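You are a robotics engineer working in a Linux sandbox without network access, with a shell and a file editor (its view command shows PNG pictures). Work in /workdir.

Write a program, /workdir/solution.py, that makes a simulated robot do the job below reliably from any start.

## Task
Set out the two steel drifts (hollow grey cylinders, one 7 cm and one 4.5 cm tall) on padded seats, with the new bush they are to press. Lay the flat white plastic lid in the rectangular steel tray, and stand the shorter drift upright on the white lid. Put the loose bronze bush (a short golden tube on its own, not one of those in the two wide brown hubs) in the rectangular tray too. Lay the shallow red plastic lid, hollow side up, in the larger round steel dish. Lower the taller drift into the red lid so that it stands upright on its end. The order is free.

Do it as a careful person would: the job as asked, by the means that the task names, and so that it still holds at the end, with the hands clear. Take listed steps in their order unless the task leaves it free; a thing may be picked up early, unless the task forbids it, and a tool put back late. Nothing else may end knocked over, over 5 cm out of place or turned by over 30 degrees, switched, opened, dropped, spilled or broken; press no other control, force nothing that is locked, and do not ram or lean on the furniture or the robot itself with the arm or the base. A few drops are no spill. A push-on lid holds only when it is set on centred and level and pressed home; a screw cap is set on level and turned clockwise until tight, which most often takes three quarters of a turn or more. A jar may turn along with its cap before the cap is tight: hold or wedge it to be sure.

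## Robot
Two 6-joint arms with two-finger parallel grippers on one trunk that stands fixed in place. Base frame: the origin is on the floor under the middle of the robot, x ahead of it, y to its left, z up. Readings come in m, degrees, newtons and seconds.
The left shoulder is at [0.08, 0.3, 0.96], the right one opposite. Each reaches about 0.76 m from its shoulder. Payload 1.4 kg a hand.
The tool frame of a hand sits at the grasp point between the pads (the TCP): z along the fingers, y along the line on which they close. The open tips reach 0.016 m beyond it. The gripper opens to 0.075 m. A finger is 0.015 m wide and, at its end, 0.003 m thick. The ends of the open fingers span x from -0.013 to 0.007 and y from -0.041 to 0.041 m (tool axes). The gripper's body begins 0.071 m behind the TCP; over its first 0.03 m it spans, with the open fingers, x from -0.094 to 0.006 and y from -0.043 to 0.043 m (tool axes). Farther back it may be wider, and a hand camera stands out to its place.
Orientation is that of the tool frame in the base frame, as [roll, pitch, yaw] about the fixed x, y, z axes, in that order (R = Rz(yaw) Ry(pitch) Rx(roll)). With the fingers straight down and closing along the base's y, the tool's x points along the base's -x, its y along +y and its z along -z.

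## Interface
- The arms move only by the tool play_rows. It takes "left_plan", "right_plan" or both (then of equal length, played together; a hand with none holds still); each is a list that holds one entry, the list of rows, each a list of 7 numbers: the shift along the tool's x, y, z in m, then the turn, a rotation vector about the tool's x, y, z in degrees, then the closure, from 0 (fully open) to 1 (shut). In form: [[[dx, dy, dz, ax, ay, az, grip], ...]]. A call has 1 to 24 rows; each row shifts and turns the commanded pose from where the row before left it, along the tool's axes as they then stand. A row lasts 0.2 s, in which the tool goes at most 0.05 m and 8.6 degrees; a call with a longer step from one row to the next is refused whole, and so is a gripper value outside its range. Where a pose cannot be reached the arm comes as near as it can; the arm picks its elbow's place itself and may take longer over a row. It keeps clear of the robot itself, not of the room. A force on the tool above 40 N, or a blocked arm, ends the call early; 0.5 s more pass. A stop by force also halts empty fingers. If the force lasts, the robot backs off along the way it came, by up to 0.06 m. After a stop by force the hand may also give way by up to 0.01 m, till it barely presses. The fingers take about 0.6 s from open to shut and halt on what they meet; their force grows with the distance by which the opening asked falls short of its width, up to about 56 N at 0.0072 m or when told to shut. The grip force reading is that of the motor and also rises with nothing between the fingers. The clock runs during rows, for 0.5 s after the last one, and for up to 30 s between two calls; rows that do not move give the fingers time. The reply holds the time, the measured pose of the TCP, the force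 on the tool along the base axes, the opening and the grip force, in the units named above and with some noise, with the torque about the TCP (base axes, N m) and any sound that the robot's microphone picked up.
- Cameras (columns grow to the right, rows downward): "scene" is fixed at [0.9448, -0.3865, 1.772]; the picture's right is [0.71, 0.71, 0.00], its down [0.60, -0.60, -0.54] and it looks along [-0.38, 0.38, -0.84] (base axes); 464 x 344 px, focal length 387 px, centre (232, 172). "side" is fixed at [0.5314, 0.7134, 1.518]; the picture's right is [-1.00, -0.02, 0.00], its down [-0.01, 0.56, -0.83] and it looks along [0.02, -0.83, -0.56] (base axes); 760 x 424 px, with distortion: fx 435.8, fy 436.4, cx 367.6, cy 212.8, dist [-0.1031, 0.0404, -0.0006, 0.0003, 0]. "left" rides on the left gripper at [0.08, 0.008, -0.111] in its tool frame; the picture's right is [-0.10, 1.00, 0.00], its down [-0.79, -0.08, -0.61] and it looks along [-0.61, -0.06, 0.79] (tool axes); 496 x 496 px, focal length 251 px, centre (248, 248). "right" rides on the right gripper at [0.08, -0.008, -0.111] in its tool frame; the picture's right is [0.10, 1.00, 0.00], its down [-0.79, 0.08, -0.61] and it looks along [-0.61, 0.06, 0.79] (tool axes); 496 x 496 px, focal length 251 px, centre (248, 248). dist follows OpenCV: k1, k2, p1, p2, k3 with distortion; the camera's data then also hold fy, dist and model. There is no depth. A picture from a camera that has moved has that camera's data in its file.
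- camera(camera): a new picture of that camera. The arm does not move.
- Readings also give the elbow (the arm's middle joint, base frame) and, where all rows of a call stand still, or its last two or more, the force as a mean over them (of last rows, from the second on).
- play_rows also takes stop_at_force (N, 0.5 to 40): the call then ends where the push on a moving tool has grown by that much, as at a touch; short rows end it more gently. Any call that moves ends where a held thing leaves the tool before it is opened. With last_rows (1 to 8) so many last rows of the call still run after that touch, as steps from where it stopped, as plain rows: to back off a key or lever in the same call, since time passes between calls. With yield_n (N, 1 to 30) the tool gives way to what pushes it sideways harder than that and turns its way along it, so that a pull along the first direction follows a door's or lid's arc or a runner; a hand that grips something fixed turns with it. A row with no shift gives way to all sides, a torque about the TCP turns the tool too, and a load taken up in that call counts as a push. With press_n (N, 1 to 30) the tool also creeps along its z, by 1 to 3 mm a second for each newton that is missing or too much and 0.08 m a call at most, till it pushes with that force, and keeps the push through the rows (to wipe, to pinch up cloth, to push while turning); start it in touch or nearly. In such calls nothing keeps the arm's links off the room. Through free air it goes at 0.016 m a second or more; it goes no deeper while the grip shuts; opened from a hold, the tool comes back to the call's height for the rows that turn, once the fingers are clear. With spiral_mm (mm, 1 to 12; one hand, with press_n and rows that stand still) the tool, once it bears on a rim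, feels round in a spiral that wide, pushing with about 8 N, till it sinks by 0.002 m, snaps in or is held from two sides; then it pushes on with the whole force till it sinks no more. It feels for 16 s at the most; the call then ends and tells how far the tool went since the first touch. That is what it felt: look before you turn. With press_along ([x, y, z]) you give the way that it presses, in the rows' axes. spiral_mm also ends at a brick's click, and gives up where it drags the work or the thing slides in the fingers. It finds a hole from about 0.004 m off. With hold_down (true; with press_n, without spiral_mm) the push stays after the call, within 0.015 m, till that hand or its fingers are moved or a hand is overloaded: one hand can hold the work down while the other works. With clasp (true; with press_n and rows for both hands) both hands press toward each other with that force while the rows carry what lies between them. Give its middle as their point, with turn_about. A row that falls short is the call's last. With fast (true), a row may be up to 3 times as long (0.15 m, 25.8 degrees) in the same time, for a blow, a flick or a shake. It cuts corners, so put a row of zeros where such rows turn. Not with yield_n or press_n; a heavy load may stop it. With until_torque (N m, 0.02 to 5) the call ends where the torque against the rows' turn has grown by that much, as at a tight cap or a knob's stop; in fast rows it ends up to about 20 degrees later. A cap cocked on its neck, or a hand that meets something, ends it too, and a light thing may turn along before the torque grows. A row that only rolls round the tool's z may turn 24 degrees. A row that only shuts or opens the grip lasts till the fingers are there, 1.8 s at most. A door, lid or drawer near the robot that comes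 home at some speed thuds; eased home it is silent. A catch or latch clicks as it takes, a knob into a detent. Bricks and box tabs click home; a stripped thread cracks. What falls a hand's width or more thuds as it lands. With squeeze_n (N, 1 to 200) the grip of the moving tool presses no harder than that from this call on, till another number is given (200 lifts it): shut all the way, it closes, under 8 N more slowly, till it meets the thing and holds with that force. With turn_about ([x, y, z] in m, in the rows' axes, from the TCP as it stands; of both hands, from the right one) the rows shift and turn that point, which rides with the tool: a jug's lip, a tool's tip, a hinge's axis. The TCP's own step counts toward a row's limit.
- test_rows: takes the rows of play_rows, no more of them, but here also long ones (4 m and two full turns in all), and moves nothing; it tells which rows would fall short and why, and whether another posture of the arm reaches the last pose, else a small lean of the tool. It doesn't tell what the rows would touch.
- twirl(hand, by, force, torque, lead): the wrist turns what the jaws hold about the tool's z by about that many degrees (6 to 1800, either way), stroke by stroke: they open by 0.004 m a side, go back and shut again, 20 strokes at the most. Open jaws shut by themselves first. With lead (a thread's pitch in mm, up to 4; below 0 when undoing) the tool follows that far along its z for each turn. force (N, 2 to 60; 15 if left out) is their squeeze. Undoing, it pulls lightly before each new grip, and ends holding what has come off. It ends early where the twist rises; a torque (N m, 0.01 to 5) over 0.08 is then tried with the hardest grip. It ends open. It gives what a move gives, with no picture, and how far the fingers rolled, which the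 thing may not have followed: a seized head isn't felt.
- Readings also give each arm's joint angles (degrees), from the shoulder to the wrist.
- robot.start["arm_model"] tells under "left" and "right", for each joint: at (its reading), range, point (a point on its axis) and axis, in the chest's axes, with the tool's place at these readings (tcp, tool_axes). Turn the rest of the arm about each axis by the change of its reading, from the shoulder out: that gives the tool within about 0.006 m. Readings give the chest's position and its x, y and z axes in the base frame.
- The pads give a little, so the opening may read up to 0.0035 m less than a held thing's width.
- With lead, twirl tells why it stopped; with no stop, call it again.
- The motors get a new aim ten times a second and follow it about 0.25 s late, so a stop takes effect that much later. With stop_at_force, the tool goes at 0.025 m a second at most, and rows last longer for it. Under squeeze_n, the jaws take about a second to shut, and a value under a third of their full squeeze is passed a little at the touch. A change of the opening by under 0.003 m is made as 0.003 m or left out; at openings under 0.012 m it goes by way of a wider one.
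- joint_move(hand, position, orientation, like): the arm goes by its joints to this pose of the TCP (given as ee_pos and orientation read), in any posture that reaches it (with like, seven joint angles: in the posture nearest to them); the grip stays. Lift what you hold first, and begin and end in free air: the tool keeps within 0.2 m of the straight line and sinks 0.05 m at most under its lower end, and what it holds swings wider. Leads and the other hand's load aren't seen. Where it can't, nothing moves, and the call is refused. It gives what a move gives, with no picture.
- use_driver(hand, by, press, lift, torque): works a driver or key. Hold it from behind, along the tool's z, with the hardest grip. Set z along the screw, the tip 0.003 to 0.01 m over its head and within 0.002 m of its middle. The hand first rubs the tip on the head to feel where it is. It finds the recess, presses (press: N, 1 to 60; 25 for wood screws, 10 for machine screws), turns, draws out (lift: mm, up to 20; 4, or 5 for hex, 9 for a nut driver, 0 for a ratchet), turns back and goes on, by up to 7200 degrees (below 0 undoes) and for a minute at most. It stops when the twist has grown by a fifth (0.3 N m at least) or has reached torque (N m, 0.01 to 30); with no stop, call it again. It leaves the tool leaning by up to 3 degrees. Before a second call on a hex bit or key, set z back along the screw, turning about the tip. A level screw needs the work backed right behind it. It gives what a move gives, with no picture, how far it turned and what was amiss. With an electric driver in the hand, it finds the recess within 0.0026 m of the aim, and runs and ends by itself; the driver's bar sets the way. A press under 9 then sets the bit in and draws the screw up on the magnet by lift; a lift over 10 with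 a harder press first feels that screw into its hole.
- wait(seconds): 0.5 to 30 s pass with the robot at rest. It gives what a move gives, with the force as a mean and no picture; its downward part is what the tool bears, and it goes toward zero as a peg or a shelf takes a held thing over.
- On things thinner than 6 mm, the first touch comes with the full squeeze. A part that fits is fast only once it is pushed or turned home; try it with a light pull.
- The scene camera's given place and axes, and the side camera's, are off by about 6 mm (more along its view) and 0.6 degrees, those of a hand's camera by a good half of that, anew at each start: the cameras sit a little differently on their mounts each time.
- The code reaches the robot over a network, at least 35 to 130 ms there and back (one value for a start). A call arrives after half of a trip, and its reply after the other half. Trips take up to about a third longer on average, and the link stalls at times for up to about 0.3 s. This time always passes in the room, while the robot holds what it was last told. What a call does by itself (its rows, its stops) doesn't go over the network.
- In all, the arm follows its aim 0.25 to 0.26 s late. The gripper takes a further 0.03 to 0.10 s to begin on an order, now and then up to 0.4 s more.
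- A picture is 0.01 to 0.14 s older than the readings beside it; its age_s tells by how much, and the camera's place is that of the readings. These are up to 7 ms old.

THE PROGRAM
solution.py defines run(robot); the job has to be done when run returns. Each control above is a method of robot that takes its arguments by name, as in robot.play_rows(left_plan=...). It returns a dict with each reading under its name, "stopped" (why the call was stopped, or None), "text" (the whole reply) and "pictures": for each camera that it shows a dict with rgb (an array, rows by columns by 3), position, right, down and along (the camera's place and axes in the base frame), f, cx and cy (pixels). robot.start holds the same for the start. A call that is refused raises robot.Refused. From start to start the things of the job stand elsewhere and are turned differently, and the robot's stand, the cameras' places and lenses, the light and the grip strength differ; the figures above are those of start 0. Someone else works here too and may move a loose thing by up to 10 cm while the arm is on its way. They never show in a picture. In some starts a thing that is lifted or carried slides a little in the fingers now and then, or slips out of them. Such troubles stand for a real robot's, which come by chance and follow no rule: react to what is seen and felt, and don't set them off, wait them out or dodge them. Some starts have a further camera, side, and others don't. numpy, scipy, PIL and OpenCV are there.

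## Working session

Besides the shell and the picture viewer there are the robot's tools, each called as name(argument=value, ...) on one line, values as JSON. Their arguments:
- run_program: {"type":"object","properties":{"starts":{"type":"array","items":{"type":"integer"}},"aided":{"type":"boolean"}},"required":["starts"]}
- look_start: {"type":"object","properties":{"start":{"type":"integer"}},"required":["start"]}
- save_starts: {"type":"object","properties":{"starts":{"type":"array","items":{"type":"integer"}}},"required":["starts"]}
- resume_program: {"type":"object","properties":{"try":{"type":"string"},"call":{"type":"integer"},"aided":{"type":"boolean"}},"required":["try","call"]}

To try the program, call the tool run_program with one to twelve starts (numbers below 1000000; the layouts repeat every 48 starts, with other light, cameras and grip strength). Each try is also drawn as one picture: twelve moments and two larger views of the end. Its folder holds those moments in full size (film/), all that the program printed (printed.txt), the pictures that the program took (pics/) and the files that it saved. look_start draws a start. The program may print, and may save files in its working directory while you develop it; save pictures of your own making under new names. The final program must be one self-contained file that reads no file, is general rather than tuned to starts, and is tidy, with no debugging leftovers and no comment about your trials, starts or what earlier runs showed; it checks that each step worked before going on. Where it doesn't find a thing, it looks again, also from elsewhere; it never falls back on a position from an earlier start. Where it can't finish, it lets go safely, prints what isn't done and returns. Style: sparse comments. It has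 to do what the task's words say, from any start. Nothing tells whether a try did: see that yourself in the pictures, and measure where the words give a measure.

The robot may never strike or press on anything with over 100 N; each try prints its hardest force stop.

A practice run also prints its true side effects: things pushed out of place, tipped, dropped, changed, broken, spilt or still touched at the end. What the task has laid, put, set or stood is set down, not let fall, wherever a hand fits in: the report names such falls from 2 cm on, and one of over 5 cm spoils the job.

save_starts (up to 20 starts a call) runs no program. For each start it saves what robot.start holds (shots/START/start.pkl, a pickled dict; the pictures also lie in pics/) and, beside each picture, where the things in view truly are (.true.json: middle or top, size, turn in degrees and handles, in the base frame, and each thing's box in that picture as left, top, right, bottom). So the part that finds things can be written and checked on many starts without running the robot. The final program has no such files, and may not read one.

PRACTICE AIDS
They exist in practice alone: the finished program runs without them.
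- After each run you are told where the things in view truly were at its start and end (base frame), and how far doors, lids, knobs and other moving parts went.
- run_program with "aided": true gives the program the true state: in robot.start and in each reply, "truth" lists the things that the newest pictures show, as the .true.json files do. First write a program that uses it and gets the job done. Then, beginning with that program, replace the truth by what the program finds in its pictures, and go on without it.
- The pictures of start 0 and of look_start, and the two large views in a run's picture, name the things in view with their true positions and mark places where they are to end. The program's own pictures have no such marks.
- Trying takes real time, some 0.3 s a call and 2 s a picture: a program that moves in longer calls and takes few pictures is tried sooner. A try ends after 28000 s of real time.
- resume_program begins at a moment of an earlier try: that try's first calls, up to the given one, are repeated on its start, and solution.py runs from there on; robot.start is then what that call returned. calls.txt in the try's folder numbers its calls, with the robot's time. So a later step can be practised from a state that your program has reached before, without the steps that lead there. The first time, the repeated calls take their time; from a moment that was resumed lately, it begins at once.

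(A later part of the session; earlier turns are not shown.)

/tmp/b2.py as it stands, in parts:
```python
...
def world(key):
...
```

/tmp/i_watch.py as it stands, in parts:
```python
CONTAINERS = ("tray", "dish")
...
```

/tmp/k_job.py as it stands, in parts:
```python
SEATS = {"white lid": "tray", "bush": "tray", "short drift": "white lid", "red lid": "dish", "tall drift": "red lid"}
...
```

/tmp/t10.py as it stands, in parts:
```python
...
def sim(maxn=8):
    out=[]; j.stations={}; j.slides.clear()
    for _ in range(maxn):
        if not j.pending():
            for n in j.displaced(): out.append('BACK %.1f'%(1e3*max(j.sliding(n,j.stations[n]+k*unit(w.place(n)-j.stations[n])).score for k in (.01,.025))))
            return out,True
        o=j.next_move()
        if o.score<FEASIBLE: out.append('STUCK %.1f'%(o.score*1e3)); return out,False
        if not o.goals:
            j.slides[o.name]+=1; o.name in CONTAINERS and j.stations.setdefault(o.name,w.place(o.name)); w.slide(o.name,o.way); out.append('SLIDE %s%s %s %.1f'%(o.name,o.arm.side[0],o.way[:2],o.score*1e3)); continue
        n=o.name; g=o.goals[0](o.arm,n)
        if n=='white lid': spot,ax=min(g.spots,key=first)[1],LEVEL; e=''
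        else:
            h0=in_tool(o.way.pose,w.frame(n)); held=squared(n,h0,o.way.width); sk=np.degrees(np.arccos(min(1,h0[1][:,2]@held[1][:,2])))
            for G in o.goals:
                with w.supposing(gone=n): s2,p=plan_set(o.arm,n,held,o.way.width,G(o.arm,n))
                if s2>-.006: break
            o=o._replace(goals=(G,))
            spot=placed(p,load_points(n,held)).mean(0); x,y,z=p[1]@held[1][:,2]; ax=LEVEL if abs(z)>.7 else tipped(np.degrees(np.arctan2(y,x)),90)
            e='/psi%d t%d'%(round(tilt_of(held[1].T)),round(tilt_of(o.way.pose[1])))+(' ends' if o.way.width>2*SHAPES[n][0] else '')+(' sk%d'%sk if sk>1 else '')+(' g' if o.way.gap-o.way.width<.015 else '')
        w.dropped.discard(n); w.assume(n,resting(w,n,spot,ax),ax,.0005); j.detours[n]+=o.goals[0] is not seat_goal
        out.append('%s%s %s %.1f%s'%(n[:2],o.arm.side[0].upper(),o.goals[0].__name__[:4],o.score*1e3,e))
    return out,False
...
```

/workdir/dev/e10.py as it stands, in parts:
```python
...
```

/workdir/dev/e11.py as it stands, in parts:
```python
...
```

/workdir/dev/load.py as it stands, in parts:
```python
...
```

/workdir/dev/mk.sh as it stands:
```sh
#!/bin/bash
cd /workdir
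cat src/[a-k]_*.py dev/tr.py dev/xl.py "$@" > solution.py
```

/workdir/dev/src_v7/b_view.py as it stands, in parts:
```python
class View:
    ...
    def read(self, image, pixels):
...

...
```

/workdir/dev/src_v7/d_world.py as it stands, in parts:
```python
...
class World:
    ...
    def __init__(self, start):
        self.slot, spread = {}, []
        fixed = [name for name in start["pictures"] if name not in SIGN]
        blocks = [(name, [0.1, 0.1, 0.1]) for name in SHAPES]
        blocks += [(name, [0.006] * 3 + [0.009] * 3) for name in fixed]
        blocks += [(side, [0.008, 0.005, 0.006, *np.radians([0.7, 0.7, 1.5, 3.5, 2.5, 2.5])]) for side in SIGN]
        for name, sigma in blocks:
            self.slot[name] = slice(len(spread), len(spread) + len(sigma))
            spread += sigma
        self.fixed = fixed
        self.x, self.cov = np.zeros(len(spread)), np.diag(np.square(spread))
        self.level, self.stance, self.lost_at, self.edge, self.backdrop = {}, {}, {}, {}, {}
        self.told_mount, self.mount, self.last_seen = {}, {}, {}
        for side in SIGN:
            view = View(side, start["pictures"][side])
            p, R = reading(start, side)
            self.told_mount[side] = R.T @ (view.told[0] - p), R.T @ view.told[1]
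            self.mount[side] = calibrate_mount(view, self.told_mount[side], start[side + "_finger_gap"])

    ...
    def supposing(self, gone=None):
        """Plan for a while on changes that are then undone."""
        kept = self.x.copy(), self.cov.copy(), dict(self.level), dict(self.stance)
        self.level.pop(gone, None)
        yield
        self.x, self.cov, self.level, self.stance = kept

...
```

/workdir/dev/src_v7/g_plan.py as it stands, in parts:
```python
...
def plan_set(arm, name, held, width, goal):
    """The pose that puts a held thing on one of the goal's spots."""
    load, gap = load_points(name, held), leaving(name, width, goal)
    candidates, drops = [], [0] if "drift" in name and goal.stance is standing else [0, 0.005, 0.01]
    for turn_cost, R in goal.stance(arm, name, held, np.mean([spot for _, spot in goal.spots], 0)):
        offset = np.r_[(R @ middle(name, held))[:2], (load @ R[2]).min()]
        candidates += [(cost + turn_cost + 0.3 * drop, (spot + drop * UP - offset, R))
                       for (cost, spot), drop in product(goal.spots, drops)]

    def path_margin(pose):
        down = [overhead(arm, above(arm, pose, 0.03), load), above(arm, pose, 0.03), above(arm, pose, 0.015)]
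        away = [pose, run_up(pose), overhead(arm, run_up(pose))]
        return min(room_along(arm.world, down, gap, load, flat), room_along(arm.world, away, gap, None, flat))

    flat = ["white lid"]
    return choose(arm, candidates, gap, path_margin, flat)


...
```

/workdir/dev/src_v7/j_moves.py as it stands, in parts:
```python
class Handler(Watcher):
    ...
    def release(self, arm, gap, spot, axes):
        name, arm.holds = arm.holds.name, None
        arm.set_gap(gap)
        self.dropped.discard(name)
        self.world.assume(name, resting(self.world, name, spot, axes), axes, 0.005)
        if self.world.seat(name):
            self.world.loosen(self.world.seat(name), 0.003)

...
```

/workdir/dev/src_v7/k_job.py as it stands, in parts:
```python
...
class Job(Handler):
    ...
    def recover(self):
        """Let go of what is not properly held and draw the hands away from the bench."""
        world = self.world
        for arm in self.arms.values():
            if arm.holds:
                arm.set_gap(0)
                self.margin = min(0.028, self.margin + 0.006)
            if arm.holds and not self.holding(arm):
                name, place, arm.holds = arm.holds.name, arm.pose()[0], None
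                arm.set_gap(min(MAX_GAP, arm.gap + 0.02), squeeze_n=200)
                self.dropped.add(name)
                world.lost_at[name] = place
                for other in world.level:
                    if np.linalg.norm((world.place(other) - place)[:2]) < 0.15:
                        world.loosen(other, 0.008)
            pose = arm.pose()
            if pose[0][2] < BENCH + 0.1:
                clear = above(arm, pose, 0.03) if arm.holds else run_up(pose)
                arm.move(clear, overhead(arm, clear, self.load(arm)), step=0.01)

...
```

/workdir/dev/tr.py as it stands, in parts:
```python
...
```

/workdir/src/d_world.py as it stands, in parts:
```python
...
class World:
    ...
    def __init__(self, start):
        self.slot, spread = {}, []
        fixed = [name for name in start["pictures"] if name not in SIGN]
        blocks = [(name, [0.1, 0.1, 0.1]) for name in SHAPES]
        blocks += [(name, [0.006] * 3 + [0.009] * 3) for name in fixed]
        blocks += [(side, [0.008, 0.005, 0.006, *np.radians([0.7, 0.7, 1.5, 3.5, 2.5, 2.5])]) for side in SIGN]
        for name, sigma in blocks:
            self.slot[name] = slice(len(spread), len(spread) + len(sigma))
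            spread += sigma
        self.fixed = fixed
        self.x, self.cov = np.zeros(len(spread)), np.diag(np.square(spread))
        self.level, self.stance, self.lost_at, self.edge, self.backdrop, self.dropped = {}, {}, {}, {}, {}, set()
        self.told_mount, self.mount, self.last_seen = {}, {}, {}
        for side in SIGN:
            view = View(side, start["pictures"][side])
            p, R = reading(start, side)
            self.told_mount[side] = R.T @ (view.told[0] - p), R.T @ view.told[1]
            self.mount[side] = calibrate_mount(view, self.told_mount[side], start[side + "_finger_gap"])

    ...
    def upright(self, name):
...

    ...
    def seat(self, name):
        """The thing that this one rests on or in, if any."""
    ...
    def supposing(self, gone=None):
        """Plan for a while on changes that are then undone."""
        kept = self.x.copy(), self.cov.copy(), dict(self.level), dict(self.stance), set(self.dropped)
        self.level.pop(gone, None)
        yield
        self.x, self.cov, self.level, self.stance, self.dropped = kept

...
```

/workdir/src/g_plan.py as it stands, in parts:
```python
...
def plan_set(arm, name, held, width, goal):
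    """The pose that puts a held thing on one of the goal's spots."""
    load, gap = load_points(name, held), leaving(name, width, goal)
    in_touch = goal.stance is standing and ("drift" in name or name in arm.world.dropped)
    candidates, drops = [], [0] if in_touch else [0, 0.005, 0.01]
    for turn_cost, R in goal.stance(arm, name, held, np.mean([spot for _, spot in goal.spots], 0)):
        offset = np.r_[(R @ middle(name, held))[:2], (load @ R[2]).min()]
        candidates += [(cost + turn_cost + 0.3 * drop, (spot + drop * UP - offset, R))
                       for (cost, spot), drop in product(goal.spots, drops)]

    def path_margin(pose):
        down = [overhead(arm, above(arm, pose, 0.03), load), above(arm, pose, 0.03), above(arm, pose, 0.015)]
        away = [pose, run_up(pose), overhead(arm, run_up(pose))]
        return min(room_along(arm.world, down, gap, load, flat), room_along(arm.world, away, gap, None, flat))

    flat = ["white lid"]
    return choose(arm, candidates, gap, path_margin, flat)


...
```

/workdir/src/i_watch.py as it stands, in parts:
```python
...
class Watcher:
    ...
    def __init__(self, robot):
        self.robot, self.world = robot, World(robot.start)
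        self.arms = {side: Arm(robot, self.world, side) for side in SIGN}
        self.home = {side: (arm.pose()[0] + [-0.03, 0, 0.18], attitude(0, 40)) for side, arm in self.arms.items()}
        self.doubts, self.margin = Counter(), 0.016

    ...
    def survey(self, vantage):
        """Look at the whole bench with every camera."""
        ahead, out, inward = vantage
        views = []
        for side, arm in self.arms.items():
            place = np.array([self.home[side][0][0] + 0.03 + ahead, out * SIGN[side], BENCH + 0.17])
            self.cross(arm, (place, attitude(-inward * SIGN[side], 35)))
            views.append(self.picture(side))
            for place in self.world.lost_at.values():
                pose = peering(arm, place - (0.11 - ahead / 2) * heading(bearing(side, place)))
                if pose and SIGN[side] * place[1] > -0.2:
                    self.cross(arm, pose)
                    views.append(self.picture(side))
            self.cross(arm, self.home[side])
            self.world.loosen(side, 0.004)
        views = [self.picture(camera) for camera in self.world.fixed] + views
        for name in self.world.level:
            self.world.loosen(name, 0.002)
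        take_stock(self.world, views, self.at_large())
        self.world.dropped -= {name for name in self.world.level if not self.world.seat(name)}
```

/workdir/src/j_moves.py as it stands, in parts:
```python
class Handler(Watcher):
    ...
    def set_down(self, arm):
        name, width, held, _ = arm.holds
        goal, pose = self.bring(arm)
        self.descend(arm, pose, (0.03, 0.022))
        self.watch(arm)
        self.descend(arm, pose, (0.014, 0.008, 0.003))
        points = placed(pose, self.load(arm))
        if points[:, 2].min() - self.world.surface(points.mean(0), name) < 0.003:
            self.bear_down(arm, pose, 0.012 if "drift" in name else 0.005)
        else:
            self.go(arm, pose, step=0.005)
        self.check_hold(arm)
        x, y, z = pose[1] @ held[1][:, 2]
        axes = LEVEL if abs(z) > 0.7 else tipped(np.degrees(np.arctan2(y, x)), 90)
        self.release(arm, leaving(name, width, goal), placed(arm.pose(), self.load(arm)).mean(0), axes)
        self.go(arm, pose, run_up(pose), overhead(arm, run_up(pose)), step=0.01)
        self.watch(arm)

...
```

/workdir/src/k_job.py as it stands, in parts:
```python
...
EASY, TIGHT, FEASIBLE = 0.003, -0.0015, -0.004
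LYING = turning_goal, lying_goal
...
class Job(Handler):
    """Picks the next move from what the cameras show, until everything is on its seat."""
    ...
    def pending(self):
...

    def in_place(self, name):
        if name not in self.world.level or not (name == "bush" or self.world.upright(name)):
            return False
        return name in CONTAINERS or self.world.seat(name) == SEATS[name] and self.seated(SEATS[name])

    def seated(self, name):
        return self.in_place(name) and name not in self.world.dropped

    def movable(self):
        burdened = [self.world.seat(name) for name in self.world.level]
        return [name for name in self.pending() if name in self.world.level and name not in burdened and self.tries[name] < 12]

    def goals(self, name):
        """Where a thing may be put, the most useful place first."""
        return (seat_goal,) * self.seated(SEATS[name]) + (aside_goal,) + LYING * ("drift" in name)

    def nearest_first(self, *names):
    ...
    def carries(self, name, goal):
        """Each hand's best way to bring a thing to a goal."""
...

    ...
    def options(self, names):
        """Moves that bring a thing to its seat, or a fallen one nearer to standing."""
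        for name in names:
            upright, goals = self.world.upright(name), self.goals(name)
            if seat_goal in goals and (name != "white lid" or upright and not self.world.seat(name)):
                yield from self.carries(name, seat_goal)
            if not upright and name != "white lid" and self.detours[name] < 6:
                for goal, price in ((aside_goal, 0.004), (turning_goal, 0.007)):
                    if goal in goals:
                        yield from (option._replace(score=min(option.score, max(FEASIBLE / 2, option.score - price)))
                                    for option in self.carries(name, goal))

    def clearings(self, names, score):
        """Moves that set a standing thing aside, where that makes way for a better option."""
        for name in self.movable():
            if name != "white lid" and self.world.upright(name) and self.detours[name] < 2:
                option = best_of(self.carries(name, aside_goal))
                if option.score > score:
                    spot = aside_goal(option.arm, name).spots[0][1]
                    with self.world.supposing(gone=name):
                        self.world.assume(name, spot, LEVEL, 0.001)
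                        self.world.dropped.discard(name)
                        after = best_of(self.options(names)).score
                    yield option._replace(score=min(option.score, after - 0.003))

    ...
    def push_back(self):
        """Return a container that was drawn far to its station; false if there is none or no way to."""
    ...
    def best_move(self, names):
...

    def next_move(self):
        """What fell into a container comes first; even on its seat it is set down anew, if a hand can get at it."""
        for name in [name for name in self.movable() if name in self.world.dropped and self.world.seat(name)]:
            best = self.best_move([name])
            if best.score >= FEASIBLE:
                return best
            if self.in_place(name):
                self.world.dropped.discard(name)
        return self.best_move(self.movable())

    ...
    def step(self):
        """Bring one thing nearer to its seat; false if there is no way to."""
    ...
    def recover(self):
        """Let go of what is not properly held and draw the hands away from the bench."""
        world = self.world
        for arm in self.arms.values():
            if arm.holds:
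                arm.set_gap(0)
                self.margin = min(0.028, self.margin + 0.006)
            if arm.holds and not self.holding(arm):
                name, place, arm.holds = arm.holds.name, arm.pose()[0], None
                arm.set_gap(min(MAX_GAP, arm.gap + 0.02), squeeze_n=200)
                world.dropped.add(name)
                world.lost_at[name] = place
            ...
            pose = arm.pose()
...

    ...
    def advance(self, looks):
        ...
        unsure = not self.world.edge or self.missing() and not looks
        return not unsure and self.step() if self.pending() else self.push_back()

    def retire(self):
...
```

```bash
cd /workdir; grep -n "OPTION\|DROP\|SETBACK\|plan red\|SURVEY" runs/037_start320/out.txt | cut -c1-190 | tail -14; cat /tmp/mv.py; python3 /tmp/mv.py 038_start316 200-228; cat runs/037_start320/printed.txt
```

```text
28:SURVEY 90 tr20(5,-5) di13(4,-7) re29(4,-7) sh21(5,-8) ta20(5,-7) wh12(4,-6) bu18(6,-8) missing []
29:#90 OPTION short drift right seat_goal 0.0117 [ 0.543 -0.015  0.937] az31 t55 0.0750 0.0360
41:SURVEY 131 tr21(5,-6) di13(5,-7) re29(4,-7) ta19(5,-7) wh11(4,-6) bu17(3,-7) sh25(3,-7) missing []
42:#131 OPTION red lid left seat_goal 0.0112 [0.588 0.307 0.918] az1 t46 0.0750 0.0680
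47:#146 plan red lid seat_goal 0.0116 [0.678 0.155 0.936] az-21 t47
48:DROP 147 red lid [0.667 0.166 0.971]
49:#147 SETBACK the left hand was stopped (harness drop)
50:SURVEY 160 tr24(6,-6) di19(4,-7) ta27(5,-8) wh9(2,-4) bu15(3,-6) sh29(3,-7) re36(3,-7) missing []
51:#160 OPTION red lid left seat_goal 0.0021 [0.665 0.171 0.933] az-20 t40 0.0750 0.0680
56:#179 plan red lid seat_goal 0.0106 [0.676 0.155 0.935] az-21 t46
58:#181 plan red lid seat_goal 0.0106 [0.675 0.154 0.935] az-21 t46
63:SURVEY 202 tr20(6,-7) di15(5,-7) ta19(5,-9) wh10(3,-4) bu15(3,-6) sh25(3,-6) re27(4,-7) missing []
64:#202 OPTION tall drift left seat_goal 0.0101 [0.528 0.14  0.959] az-19 t52 0.0750 0.0320
76:SURVEY 238 tr19(6,-8) di13(5,-6) wh10(3,-4) bu15(3,-7) sh25(3,-6) re16(3,-7) ta10(4,-8) missing []
exec(open('/workdir/dev/load.py').read())
np.set_printoptions(precision=3,suppress=True,linewidth=200)
d=glob.glob('runs/'+sys.argv[1]+'*')[0]; st,LOG,M=pickle.load(open(d+'/log.pkl','rb'))
for rg in sys.argv[2:]:
  a,b=map(int,rg.split('-'))
  for m in M:
    if a<=m[0]<=b: print(m[0],m[1][0],'c-r',np.round((m[2][0]-m[4][0])*1e3),'goal',m[3][0],'r-g',np.round((m[4][0]-m[3][0])*1e3),'J',np.round(posture(m[1],*m[4])[0]),'sl %.0f/%.0f'%(posture(m[1],*m[4])[1]*1e3,posture(m[1],*m[5])[1]*1e3),'t%.0f'%tilt_of(m[5][1]),np.round(m[6]),m[7])
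201 l c-r [-2.  2. -1.] goal [0.647 0.083 0.943] r-g [3. 0. 4.] J [-17.  57.  38.  41. -15.  16.] sl 11/4 t44 [-9.  3. -1.] 0.0749
202 l c-r [-2.  3. 12.] goal [0.647 0.083 0.943] r-g [-0. -0. -4.] J [-18.  56.  40.  40. -14.  16.] sl 14/7 t43 [ 9. -2.  1.] 0.0749
203 l c-r [-2.  3.  6.] goal [0.647 0.083 0.943] r-g [-2.  0.  6.] J [-18.  56.  39.  41. -15.  16.] sl 12/5 t43 [ 7. -2.  1.] 0.0749
204 l c-r [-2.  3. -2.] goal [0.647 0.083 0.943] r-g [ 1.  0. -3.] J [-18.  57.  39.  40. -14.  16.] sl 13/6 t43 [-2.  1. -0.] 0.0749
205 l c-r [-2.  2. 12.] goal [0.647 0.083 0.943] r-g [-1.  0. -2.] J [-18.  56.  39.  41. -14.  16.] sl 13/6 t42 [-3.  0. -2.] 0.0749
206 l c-r [-2.  2. 10.] goal [0.647 0.083 0.94 ] r-g [ 1. -0.  2.] J [-17.  56.  40.  39. -15.  16.] sl 14/7 t43 [-2.  1. -2.] 0.0749
207 l c-r [-2.  3.  6.] goal [0.647 0.083 0.94 ] r-g [ 2. -1.  5.] J [-17.  56.  40.  39. -15.  16.] sl 14/7 t44 [ 7. -2.  1.] 0.0668
208 l c-r [-1.  3. 13.] goal [0.639 0.086 0.96 ] r-g [-4. -0. -9.] J [-18.  54.  41.  42. -14.  16.] sl 15/8 t42 [-2.  1. -3.] 0.0668
209 l c-r [-2.  3.  6.] goal [0.639 0.086 0.96 ] r-g [ 5. -1. 11.] J [-17.  54.  39.  42. -15.  17.] sl 12/5 t45 [ 4. -1.  1.] 0.0668
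210 l c-r [-1.  3.  8.] goal [0.639 0.086 0.96 ] r-g [-2.  1. -4.] J [-18.  53.  42.  41. -14.  16.] sl 15/8 t42 [-3.  2. -3.] 0.0668
211 l c-r [-1.  2. -0.] goal [0.639 0.086 0.96 ] r-g [-2.  1. -3.] J [-17.  54.  40.  43. -15.  17.] sl 14/7 t42 [-7.  2. -2.] 0.0668
213 l c-r [-1.  2. -1.] goal [0.645 0.071 0.998] r-g [ 2. -1.  2.] J [-21.  47.  47.  32.  -2.   2.] sl 22/15 t51 [ 7. -1.  2.] 0.0668
215 l c-r [-3.  3. 15.] goal [0.642 0.07  1.001] r-g [-1.  1. -8.] J [-21.  47.  48.  33.  -2.   2.] sl 23/15 t49 [10. -3.  3.] 0.0668
216 l c-r [-1.  2. -1.] goal [0.647 0.068 0.981] r-g [-0. -0.  6.] J [-21.  47.  50.  30.  -2.   2.] sl 26/18 t50 [ 4. -1.  2.] 0.0668
217 l c-r [ 0.  3. -1.] goal [0.65  0.067 0.973] r-g [-1. -0. -0.] J [-21.  48.  52.  27.  -2.   2.] sl 28/20 t50 [-4.  1.  1.] 0.0668
219 l c-r [2. 3. 2.] goal [0.652 0.067 0.964] r-g [-1.  1. -1.] J [-21.  49.  51.  27.  -2.   2.] sl 28/20 t50 [-8.  2. -1.] 0.0668
220 l c-r [1. 2. 1.] goal [0.655 0.066 0.958] r-g [-0. -1.  1.] J [-21.  50.  51.  26.  -2.   2.] sl 27/19 t50 [-7.  3. -1.] 0.0668
221 l c-r [ 0.  3. -3.] goal [0.657 0.065 0.953] r-g [ 0. -0.  1.] J [-21.  51.  50.  26.  -2.   2.] sl 26/18 t50 [ 1. -1.  1.] 0.0668
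222 l c-r [-2.  3. -8.] goal [0.658 0.064 0.947] r-g [ 2. -0.  6.] J [-21.  51.  50.  25.  -2.   2.] sl 26/19 t51 [ 5. -3.  3.] 0.0668
223 l c-r [-2.  3. -6.] goal [0.658 0.064 0.947] r-g [ 2. -0.  5.] J [-21.  52.  50.  25.  -2.   2.] sl 26/18 t50 [-1.  1.  2.] 0.0749
224 l c-r [-3.  3.  1.] goal [0.632 0.075 0.999] r-g [ 1.  0. -7.] J [-21.  44.  55.  30.  -2.   2.] sl 32/24 t49 [-5.  1. -1.] 0.0749
226 l c-r [-6.  5.  6.] goal [0.478 0.194 1.075] r-g [ 0. -0.  3.] J [-15.  12.  74.  56.   3.  -4.] sl 69/61 t36 [ 5. -2.  2.] 0.0749
228 l c-r [-4.  3.  1.] goal [0.367 0.305 1.071] r-g [-1. -0.  4.] J [  1. -19. 107.  50.  -2.   3.] sl 160/153 t40 [ 4. -2.  5.] 0.0749
Setback: the left hand was stopped (harness drop).
pending []
```

```bash
cd /workdir; ls runs/038_start316; cat > /tmp/p2.py <<'E'
DROPS=['red lid']; SHARE=(0.45,0.95); SEED=1
_goals=Job.goals
def goals(s,name):
    g=_goals(s,name)
    return g[1:] if name in s.world.dropped and s.in_place(name) else g
Job.goals=goals
_opt=Job.options
def options(s,names):
    for name in names:
        if name in s.world.dropped and s.in_place(name): yield from s.carries(name,aside_goal)
        else: yield from _opt(s,[name])
Job.options=options
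E
dev/mk.sh dev/e10.py dev/e11.py /tmp/p2.py; python3 /tmp/mv.py 037_start320 145-148 180-194
```

```text
calls.txt
film
film.png
log.pkl
out.txt
pics
printed.txt
solution.py
145 l c-r [-1.  1.  3.] goal [0.588 0.315 0.933] r-g [-1.  1. -1.] J [ 1. 28. 90. 17.  0.  2.] sl 111/111 t46 [3. 0. 0.] 0.0618
147 l c-r [0. 0. 0.] goal [0.667 0.166 0.971] r-g [0. 0. 0.] J [-11.  53.  39.  42.  -7.   9.] sl 12/13 t47 [-2.  2.  0.] 0.0
148 l c-r [-1.  2.  5.] goal [0.667 0.166 0.971] r-g [ 1. -2. -5.] J [-11.  54.  38.  42.  -7.   9.] sl 12/13 t47 [-4.  0. -2.] 0.0
180 l c-r [-2.  0. 13.] goal [0.654 0.167 0.982] r-g [3. 0. 7.] J [-11.  50.  41.  43.  -7.   9.] sl 14/13 t47 [ 7. -1.  2.] 0.0618
182 l c-r [-3.  2. 14.] goal [0.65  0.166 0.988] r-g [-2. -1. -3.] J [-12.  48.  44.  43.  -7.   8.] sl 18/16 t46 [-8.  2. -4.] 0.0618
183 l c-r [2. 2. 6.] goal [0.661 0.164 0.963] r-g [-1.  1.  0.] J [-11.  51.  44.  40.  -7.   9.] sl 18/17 t46 [-13.   2.  -3.] 0.0618
184 l c-r [-0.  2.  3.] goal [0.664 0.163 0.955] r-g [ 2. -0.  3.] J [-12.  53.  43.  39.  -7.   8.] sl 16/15 t47 [-14.   3.  -3.] 0.0618
186 l c-r [-1.  4. -2.] goal [0.667 0.163 0.946] r-g [ 1. -1.  3.] J [-12.  53.  44.  37.  -7.   8.] sl 18/16 t47 [ 7. -3.  3.] 0.0618
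187 l c-r [0. 4. 3.] goal [0.669 0.162 0.94 ] r-g [-1.  1. -3.] J [-11.  55.  43.  38.  -7.   9.] sl 17/16 t46 [-8.  2. -1.] 0.0618
188 l c-r [0. 2. 0.] goal [0.671 0.162 0.935] r-g [-2. -1.  1.] J [-12.  55.  43.  37.  -7.   8.] sl 17/16 t46 [-1.  0.  1.] 0.0618
189 l c-r [-1.  2. -1.] goal [0.672 0.162 0.929] r-g [-1. -1.  2.] J [-12.  55.  43.  36.  -7.   8.] sl 17/16 t46 [ 4. -0.  2.] 0.0618
190 l c-r [-2.  2.  3.] goal [0.672 0.162 0.926] r-g [ 1. -2.  5.] J [-12.  55.  44.  36.  -7.   8.] sl 18/16 t47 [ 2. -1.  1.] 0.0618
191 l c-r [-2.  2.  4.] goal [0.672 0.162 0.923] r-g [ 2. -1.  8.] J [-12.  55.  45.  35.  -7.   8.] sl 19/17 t47 [ 3. -2.  1.] 0.0618
192 l c-r [-3.  2.  4.] goal [0.672 0.162 0.923] r-g [ 2. -1.  8.] J [-12.  55.  45.  35.  -7.   8.] sl 19/17 t47 [ 1. -0. -1.] 0.0747
193 l c-r [-1.  5.  2.] goal [0.648 0.171 0.988] r-g [-2. -1. -8.] J [-11.  48.  46.  42.  -7.   9.] sl 21/19 t46 [-10.   1.  -3.] 0.0747
```

run_program(starts=[316], aided=true)

```text
start 316: the program ran to its end; ended at 557 s after 343 calls; force stops 0; side effects: none; picture: runs/039_start316/film.png
truly, at the start (base frame, m): tub lid middle [0.578, -0.276, 0.902], turned -10.0 degrees; steel parts tray top [0.73, -0.18, 0.902], turned -90.0 degrees; bush drift middle [0.564, -0.118, 0.922], turned -172.0 degrees; spare bronze bush middle [0.59, -0.18, 0.91], turned -90.0 degrees; red lid middle [0.64, 0.218, 0.906], turned -116.0 degrees; dish top [0.717, 0.043, 0.914], turned 173.0 degrees; bush drift middle [0.56, 0.031, 0.935], turned -140.0 degrees; red lid top [0.64, 0.218, 0.904], turned -116.0 degrees; steel parts tray middle [0.73, -0.18, 0.928], turned -90.0 degrees; hex key middle [0.704, -0.534, 0.902], turned -175.0 degrees; steel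 parts dish middle [0.717, 0.043, 0.921], turned 173.0 degrees
truly, at the end (base frame, m): tub lid middle [0.751, -0.151, 0.906], turned -10.0 degrees; steel parts tray top [0.73, -0.18, 0.902], turned -90.0 degrees; bush drift middle [0.753, -0.142, 0.931], turned -179.0 degrees; spare bronze bush middle [0.72, -0.211, 0.914], turned -109.0 degrees; red lid middle [0.679, 0.062, 0.92], turned -130.0 degrees; dish top [0.688, 0.063, 0.914], turned 164.0 degrees; bush drift middle [0.685, 0.058, 0.953], turned -169.0 degrees; red lid top [0.679, 0.062, 0.918], turned -130.0 degrees; steel parts tray middle [0.73, -0.18, 0.928], turned -90.0 degrees; steel parts dish middle [0.688, 0.063, 0.921], turned 164.0 degrees; hex key middle [0.704, -0.534, 0.902], turned -175.0 degrees
truly, parts that move: pliers handle turns from 0 (shut) to 24 (open) degrees: -0 at the start, -0 to -0 on the way, -0 at the end; test key slides from 0 (shut) to 2 (open) mm: -0 at the start, -0 to -0 on the way, -0 at the end; tester on key slides from 0 (shut) to 2 (open) mm: -0 at the start, -0 to -0 on the way, -0 at the end; bath heat key slides from 0 (shut) to 2 (open) mm: -0 at the start, -0 to -0 on the way, -0 at the end; bath start key slides from 0 (shut) to 2 (open) mm: -0 at the start, -0 to -0 on the way, -0 at the end
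Setback: the bush is not where it was.
Setback: the left hand was stopped (harness drop).
pending []
```

```bash
cd /workdir; grep -n "OPTION\|DROP\|SETBACK\|plan red\|SURVEY" runs/039_start316/out.txt | cut -c1-190 | tail -22
```

```text
22:#72 OPTION bush right seat_goal 0.0066 [ 0.574 -0.274  0.922] az3 t55 0.0550 0.0280
33:SURVEY 107 tr(2,-6) di(-2,-6) re(-1,-4) sh(-1,-8) ta(-0,-7) wh(-3,-3) bu(-3,-5) missing []
34:#107 OPTION short drift right seat_goal 0.0114 [ 0.557 -0.128  0.936] az19 t61 0.0750 0.0360
46:SURVEY 147 tr(1,-4) di(-2,-7) re(-1,-5) ta(-1,-7) wh(-1,-6) bu(-4,-6) sh(-2,-6) missing []
47:#147 OPTION red lid left seat_goal 0.0062 [0.633 0.214 0.918] az-9 t49 0.0750 0.0680
52:#162 plan red lid seat_goal 0.0059 [0.699 0.039 0.951] az-22 t62
53:DROP 163 red lid [0.689 0.05  1.003]
54:#163 SETBACK the left hand was stopped (harness drop)
55:SURVEY 180 tr(1,-6) di(-1,-7) ta(0,-7) wh(-1,-3) bu(-3,-5) sh(-4,-5) re(-1,-6) missing []
56:#180 OPTION dish left () -0.0027 [-0.0649  0.0261  0.    ]
60:SURVEY 207 tr(1,-7) di(-1,-6) ta(-1,-7) wh(-2,-2) bu(-4,-5) sh(-3,-5) re(-3,-6) missing []
61:#207 OPTION red lid left aside_goal 0.0032 [0.635 0.081 0.933] az-29 t40 0.0750 0.0680
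66:#220 plan red lid aside_goal 0.0120 [0.59  0.22  0.918] az-7 t40
68:#223 plan red lid aside_goal 0.0120 [0.591 0.22  0.918] az-7 t40
73:SURVEY 242 tr(0,-7) di(-1,-6) ta(-1,-7) wh(-2,-3) bu(-4,-4) sh(-3,-4) re(-1,-5) missing []
74:#242 OPTION red lid left seat_goal 0.0115 [0.59  0.22  0.918] az-9 t49 0.0750 0.0680
79:#256 plan red lid seat_goal 0.0115 [0.654 0.066 0.934] az-13 t49
81:#258 plan red lid seat_goal 0.0115 [0.653 0.066 0.934] az-14 t49
86:SURVEY 278 tr(1,-7) di(-0,-5) ta(0,-6) wh(0,-4) bu(-4,-4) sh(-3,-4) re(-1,-6) missing []
87:#278 OPTION tall drift left seat_goal 0.0099 [0.556 0.025 0.959] az-4 t52 0.0750 0.0320
99:SURVEY 317 tr(0,-7) di(0,-5) wh(0,-4) bu(-5,-4) sh(-3,-4) re(-1,-5) ta(-3,-4) missing []
103:SURVEY 343 tr(0,-7) di(1,-5) wh(-0,-4) bu(-5,-4) sh(-2,-4) re(2,-6) ta(-1,-5) missing []
```

```bash
cd /workdir; python3 /tmp/mv.py 038_start319 222-232; python3 /tmp/mv.py 039_start316 226-234 261-270
```

```text
222 l c-r [-3.  2. -3.] goal [0.7   0.108 0.952] r-g [ 1. -0.  3.] J [-16.  57.  42.  24.  -1.  -0.] sl 16/24 t59 [-14.   5.  -2.] 0.0616
224 l c-r [-2.  3. -1.] goal [0.703 0.109 0.944] r-g [-2. -1. -4.] J [-16.  58.  42.  24.  -2.  -1.] sl 16/24 t57 [-3.  0.  0.] 0.0616
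225 l c-r [-1.  3.  2.] goal [0.705 0.108 0.938] r-g [ 1.  1. -1.] J [-16.  59.  41.  23.  -2.  -0.] sl 15/23 t58 [-7.  2. -1.] 0.0616
226 l c-r [-3.  1. -2.] goal [0.707 0.107 0.933] r-g [-0. -1.  2.] J [-16.  59.  42.  22.  -2.  -1.] sl 15/24 t58 [-12.   4.  -1.] 0.0616
227 l c-r [-2.  1. -1.] goal [0.709 0.107 0.927] r-g [-1. -1.  1.] J [-16.  60.  42.  22.  -2.  -1.] sl 15/24 t58 [-4.  0.  2.] 0.0616
228 l c-r [-2.  2. -2.] goal [0.709 0.107 0.924] r-g [-0. -2.  5.] J [-16.  60.  42.  21.  -2.  -1.] sl 16/24 t58 [ 1. -1.  2.] 0.0616
229 l c-r [-5.  3. -4.] goal [0.709 0.107 0.921] r-g [ 2. -3.  7.] J [-16.  60.  43.  19.  -2.  -1.] sl 17/26 t59 [ 5. -1.  2.] 0.0616
230 l c-r [-4.  2.  1.] goal [0.709 0.107 0.921] r-g [ 1. -2.  3.] J [-16.  60.  44.  19.  -2.  -1.] sl 18/27 t59 [ 2. -1.  1.] 0.0749
231 l c-r [-2.  3.  9.] goal [0.68  0.115 0.991] r-g [ -2.   3. -11.] J [-16.  50.  48.  28.  -1.  -0.] sl 23/30 t57 [ 2. -0. -1.] 0.0749
226 l c-r [ 1.  4. -3.] goal [0.585 0.225 0.945] r-g [4. 0. 6.] J [-8. 29. 83. 23. -1.  1.] sl 92/86 t42 [ 4. -1.  4.] 0.0642
228 l c-r [ 1.  4. -3.] goal [0.588 0.225 0.937] r-g [-0. -0. -0.] J [-8. 30. 84. 23. -0.  0.] sl 93/87 t40 [-9. -0. -2.] 0.0642
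229 l c-r [3. 3. 2.] goal [0.59  0.225 0.931] r-g [-1.  1. -3.] J [-8. 31. 84. 23. -0.  1.] sl 93/86 t40 [-4. -0.  0.] 0.0642
230 l c-r [ 1.  2. -4.] goal [0.592 0.224 0.926] r-g [ 1. -0.  4.] J [-8. 32. 84. 21. -0.  1.] sl 93/87 t41 [-1. -1.  1.] 0.0642
231 l c-r [-0.  4. -8.] goal [0.594 0.224 0.92 ] r-g [ 2. -1.  8.] J [-8. 32. 84. 20. -0.  0.] sl 94/87 t42 [-2. -0.  2.] 0.0642
232 l c-r [ 0.  3. -4.] goal [0.594 0.224 0.92 ] r-g [ 2. -1.  5.] J [-8. 32. 84. 20. -0.  0.] sl 95/88 t41 [-1.  0.  2.] 0.0749
233 l c-r [ 1.  5. 11.] goal [0.57  0.227 0.996] r-g [-2. -1. -6.] J [-8. 26. 78. 35. -0.  1.] sl 79/72 t39 [-2. -0. -3.] 0.0749
261 l c-r [0. 2. 3.] goal [0.646 0.068 0.964] r-g [-0. -1. -3.] J [-23.  48.  54.  26.   6.  -5.] sl 32/26 t50 [ 5. -2.  2.] 0.0629
263 l c-r [3. 2. 2.] goal [0.648 0.069 0.958] r-g [-2. -0.  3.] J [-23.  48.  54.  26.   6.  -5.] sl 32/25 t50 [-10.   4.  -1.] 0.0629
264 l c-r [4. 2. 4.] goal [0.65  0.068 0.952] r-g [-1.  0. -2.] J [-23.  50.  54.  26.   6.  -5.] sl 31/24 t49 [-8.  3. -1.] 0.0629
265 l c-r [4. 3. 3.] goal [0.652 0.067 0.947] r-g [ 0. -1.  1.] J [-23.  50.  53.  25.   6.  -5.] sl 30/23 t49 [-8.  3. -2.] 0.0629
266 l c-r [ 2.  3. -0.] goal [0.653 0.066 0.941] r-g [ 2. -1.  2.] J [-23.  51.  53.  25.   5.  -4.] sl 29/23 t49 [-8.  2. -2.] 0.0629
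267 l c-r [ 0.  4. -4.] goal [0.653 0.066 0.938] r-g [ 3. -1.  6.] J [-23.  51.  53.  24.   5.  -4.] sl 30/23 t50 [-2.  1.  2.] 0.0629
268 l c-r [ 0.  4. -4.] goal [0.653 0.066 0.938] r-g [ 3. -1.  6.] J [-23.  51.  53.  24.   5.  -5.] sl 30/23 t50 [-2.  1.  2.] 0.0749
269 l c-r [-1.  3.  1.] goal [0.627 0.073 1.   ] r-g [ 0.  1. -5.] J [-23.  43.  55.  31.   6.  -5.] sl 34/27 t49 [-0. -0.  0.] 0.0749
```

```bash
cd /workdir; python3 - <<'E'
def sub(f,a,b):
    s=open(f).read(); assert s.count(a)==1,(f,a,s.count(a)); open(f,'w').write(s.replace(a,b))
sub('src/i_watch.py','self.doubts, self.margin = Counter(), 0.016','self.doubts, self.dropped, self.margin = Counter(), set(), 0.016')
sub('src/i_watch.py','self.world.dropped -=','self.dropped -=')
sub('src/j_moves.py','self.world.dropped.discard(name)','self.dropped.discard(name)')
sub('src/k_job.py','''                        self.world.dropped.discard(name)
''','')
s=open('src/k_job.py').read().replace('                world.dropped.add(name)','                self.dropped.add(name)').replace('self.world.dropped','self.dropped'); open('src/k_job.py','w').write(s)
sub('src/d_world.py','self.level, self.stance, self.lost_at, self.edge, self.backdrop, self.dropped = {}, {}, {}, {}, {}, set()','self.level, self.stance, self.lost_at, self.edge, self.backdrop = {}, {}, {}, {}, {}')
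sub('src/d_world.py','dict(self.level), dict(self.stance), set(self.dropped)\n','dict(self.level), dict(self.stance)\n')
sub('src/d_world.py','self.x, self.cov, self.level, self.stance, self.dropped = kept','self.x, self.cov, self.level, self.stance = kept')
sub('src/g_plan.py','''    in_touch = goal.stance is standing and ("drift" in name or name in arm.world.dropped)
    candidates, drops = [], [0] if in_touch else [0, 0.005, 0.01]
''','''    candidates, drops = [], [0] if "drift" in name and goal.stance is standing else [0, 0.005, 0.01]
''')
sub('src/k_job.py','''    def in_place(self, name):
        if name not in self.world.level or not (name == "bush" or self.world.upright(name)):
            return False
        return name in CONTAINERS or self.world.seat(name) == SEATS[name] and self.seated(SEATS[name])

    def seated(self, name):
        return self.in_place(name) and name not in self.dropped
''','''    def seated(self, name):
        if name not in self.world.level or name in self.dropped or not (name == "bush" or self.world.upright(name)):
            return False
        return name in CONTAINERS or self.world.seat(name) == SEATS[name] and self.seated(SEATS[name])
''')
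sub('src/k_job.py','''        return (seat_goal,) * self.seated(SEATS[name]) + (aside_goal,) + LYING * ("drift" in name)
''','''        ready = self.seated(SEATS[name]) and name not in self.dropped
        return (seat_goal,) * ready + (aside_goal,) + LYING * ("drift" in name)
''')
sub('src/k_job.py','''            if not upright and name != "white lid" and self.detours[name] < 6:
                for goal, price in ((aside_goal, 0.004), (turning_goal, 0.007)):
                    if goal in goals:
''','''            if (not upright or name in self.dropped) and name != "white lid" and self.detours[name] < 6:
                for goal, price in ((aside_goal, 0.004 * (seat_goal in goals)), (turning_goal, 0.007)):
                    if goal in goals and (goal is aside_goal or not upright):
''')
sub('src/k_job.py','''        """What fell into a container comes first; even on its seat it is set down anew, if a hand can get at it."""
        for name in [name for name in self.movable() if name in self.dropped and self.world.seat(name)]:
            best = self.best_move([name])
            if best.score >= FEASIBLE:
                return best
            if self.in_place(name):
                self.dropped.discard(name)
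''','''        """What fell into a container is first taken out, even from its seat, if a hand can get at it."""
        for name in [name for name in self.movable() if name in self.dropped]:
            best = self.best_move([name])
            if best.score >= FEASIBLE:
                return best
            self.dropped.discard(name)
''')
sub('src/k_job.py','''        return not unsure and self.step() if self.pending() else self.push_back()
''','''        if self.pending() and not unsure and self.step():
            return True
        return not self.pending() and self.push_back()
''')
sub('src/j_moves.py','0.012 if "drift" in name else 0.005','0.012 if "drift" in name else 0.006')
E
sed -i 's/j\.world\.dropped/j.dropped/g' /tmp/b2.py /tmp/t11.py; sed -i 's/w.dropped.discard(n)/j.dropped.discard(n)/' /tmp/t10.py; sed -i 's/    o=_nm(); o.goals and j.dropped.discard(o.name); return o/    return _nm()/' /tmp/b2.py; sed -n 20,75p src/k_job.py; timeout 560 /tmp/par.sh /tmp/b2.py | cut -c1-260
```

```text
    def __init__(self, robot):
        super().__init__(robot)
        self.tries, self.detours, self.slides, self.stations = Counter(), Counter(), Counter(), {}

    def pending(self):
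        return [name for name in SEATS if not self.seated(name)]

    def seated(self, name):
        if name not in self.world.level or name in self.dropped or not (name == "bush" or self.world.upright(name)):
            return False
        return name in CONTAINERS or self.world.seat(name) == SEATS[name] and self.seated(SEATS[name])

    def movable(self):
        burdened = [self.world.seat(name) for name in self.world.level]
        return [name for name in self.pending() if name in self.world.level and name not in burdened and self.tries[name] < 12]

    def goals(self, name):
        """Where a thing may be put, the most useful place first."""
        ready = self.seated(SEATS[name]) and name not in self.dropped
        return (seat_goal,) * ready + (aside_goal,) + LYING * ("drift" in name)

    def nearest_first(self, *names):
        return sorted(self.arms.values(), key=lambda arm: -SIGN[arm.side] * sum(self.world.place(name)[1] for name in names))

    def carries(self, name, goal):
        """Each hand's best way to bring a thing to a goal."""
        goals = self.goals(name)
        for arm in self.nearest_first(name, SEATS[name] if goal is seat_goal else name):
            score, way = (plan_white_lid(arm), None) if name == "white lid" else plan_carry(arm, name, goal(arm, name))
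            yield Option(score, arm, name, way, goals[goals.index(goal):])

    def extractions(self, names):
        """Moves that get a thing out of a tight place, to wherever the hold then allows."""
        for name in [name for name in names if "lid" not in name and self.detours[name] < 6]:
            idle = self.world.upright(name) and not self.world.seat(name)
            if idle and seat_goal not in self.goals(name):
                continue
            ways = [(score, way, arm) for arm in self.arms.values() for score, way in plan_extract(arm, name) if score > FEASIBLE]
            for score, way, arm in sorted(ways, key=first, reverse=True):
                loose = in_tool(way.pose, self.world.frame(name))
                held = squared(name, loose, way.width)
                turns = name != "bush" and held[1][:, 2] @ loose[1][:, 2] < 0.995
                goals = (seat_goal,) if idle else LYING if turns else self.goals(name)
                with self.world.supposing(gone=name):
                    there = {goal: plan_set(arm, name, held, way.width, goal(arm, name))[0] for goal in goals}
                goals = [goal for goal in goals if there[goal] >= min(0, max(there.values()))]
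                yield Option(min(score, there[goals[0]]), arm, name, way, goals)
                if there[goals[0]] > score:
                    break

    def options(self, names):
        """Moves that bring a thing to its seat, or a fallen one nearer to standing."""
        for name in names:
            upright, goals = self.world.upright(name), self.goals(name)
            if seat_goal in goals and (name != "white lid" or upright and not self.world.seat(name)):
021_23_123 OK  0.67 sh [-0.044  0.057] az0 t0 shR asid 0.6/psi40 t40 g | shR seat 11.8/psi52 t52 6s
021_23_225 OK  0.67 ta [-0.014  0.002] az0 t89 taL lyin 5.9/psi138 t48 | reL seat 10.2/psi43 t43 g | taL turn 4.0/psi110 t20 | taL seat 10.1/psi55 t35 19s
021_25_307 OK  0.74 ta [ 0.017 -0.005] az-38 t100 SLIDE dishl [-0.067  0.021] 0.0 | taL lyin 4.0/psi149 t49 sk1 | taL turn 4.0/psi110 t20 | taL seat 10.1/psi67 t25 | BACK 8.5 64s
021_27_125 OK  0.73 sh [-0.048  0.058] az0 t0 SLIDE trayr [-0.029 -0.007] -3.2 | shR asid -1.2/psi46 t46 g | shR seat 11.5/psi58 t58 86s
021_27_279 OK  0.72 ta [-0.047  0.017] az152 t59 taR turn 1.8/psi90 t79 sk22 | taR asid 6.4/psi61 t31 | taL seat 9.1/psi70 t70 12s
021_29_140 OK  0.68 sh [-0.017  0.057] az128 t12 shR turn 2.9/psi56 t57 sk24 | shR seat 12.0/psi61 t29 6s
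021_29_261 OK  0.68 ta [-0.049 -0.003] az171 t57 taL lyin 0.5/psi36 t65 sk25 | taL seat 10.1/psi61 t29 11s
025_35_200 OK  0.68 ta [0.035 0.   ] az9 t68 taL lyin 6.0/psi131 t66 | taL turn 4.0/psi110 t20 | taL seat 10.1/psi67 t23 13s
026_0_213 OK  0.74 ta [-0.024  0.015] az114 t90 SLIDE dishl [-0.07  0.  ] 0.9 | taL turn 4.9/psi31 t58 sk7 | reL seat 10.2/psi43 t43 g | taL seat 10.1/psi55 t35 | BACK 7.4 78s
026_12_127 OK  0.74 sh [0.008 0.004] az179 t173 shR turn 6.0/psi112 t62 | shR asid 8.0/psi61 t29 | shR seat 3.1/psi64 t64 6s
026_12_198 OK  0.73 ta [-0.011 -0.021] az-23 t89 taL lyin 1.1/psi150 t61 g | taL turn 4.0/psi110 t20 | taL seat 10.1/psi73 t20 13s
026_14_125 OK  0.68 sh [-0.038  0.06 ] az148 t59 shR turn 0.0/psi90 t61 ends sk12 g | shR seat 10.4/psi61 t31 9s
026_14_197 OK  0.68 ta [0.031 0.01 ] az0 t100 taL lyin 6.0/psi151 t52 | taL turn 4.0/psi110 t20 | taL seat 10.1/psi67 t23 16s
026_20_127 OK  0.68 sh [-0.018  0.039] az0 t0 shR asid 7.0/psi49 t49 g | shR seat 11.8/psi52 t52 0s
026_2_211 OK  0.68 ta [-0.   -0.03] az-19 t80 taL lyin 5.3/psi132 t56 sk2 | taL turn 4.0/psi110 t20 | taL seat 10.1/psi61 t29 17s
026_36_141 OK  0.58 sh [-0.028  0.052] az0 t0 shR asid 5.7/psi39 t39 | shR seat 10.0/psi49 t49 6s
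026_36_210 OK  0.58 ta [-0.052  0.002] az179 t56 taR asid 5.0/psi20 t41 | taL seat 10.1/psi49 t49 8s
026_6_129 OK  0.74 ta [-0.013 -0.013] az-76 t77 taL lyin 1.9/psi135 t66 sk37 | taL turn 4.0/psi110 t20 | taL seat 10.1/psi61 t31 12s
026_8_125 OK  0.69 sh [-0.047 -0.032] az0 t0 shR asid 1.1/psi46 t46 | shR seat 9.8/psi61 t61 6s
026_8_195 OK  0.69 ta [ 0.009 -0.001] az16 t80 taL lyin 6.0/psi134 t58 | taL turn 4.0/psi110 t20 | taL seat 10.2/psi55 t35 13s
026_9_169 OK  0.73 ta [-0.015  0.037] az-162 t89 taL turn 0.8/psi31 t60 g | taL seat 10.1/psi61 t29 7s
```

```bash
cd /workdir
echo "DROPS=['red lid','bush']; SHARE=(0.8,0.98); SEED=2" > /tmp/p.py; dev/mk.sh dev/e10.py dev/e11.py /tmp/p.py
```

```text
(no output)
```

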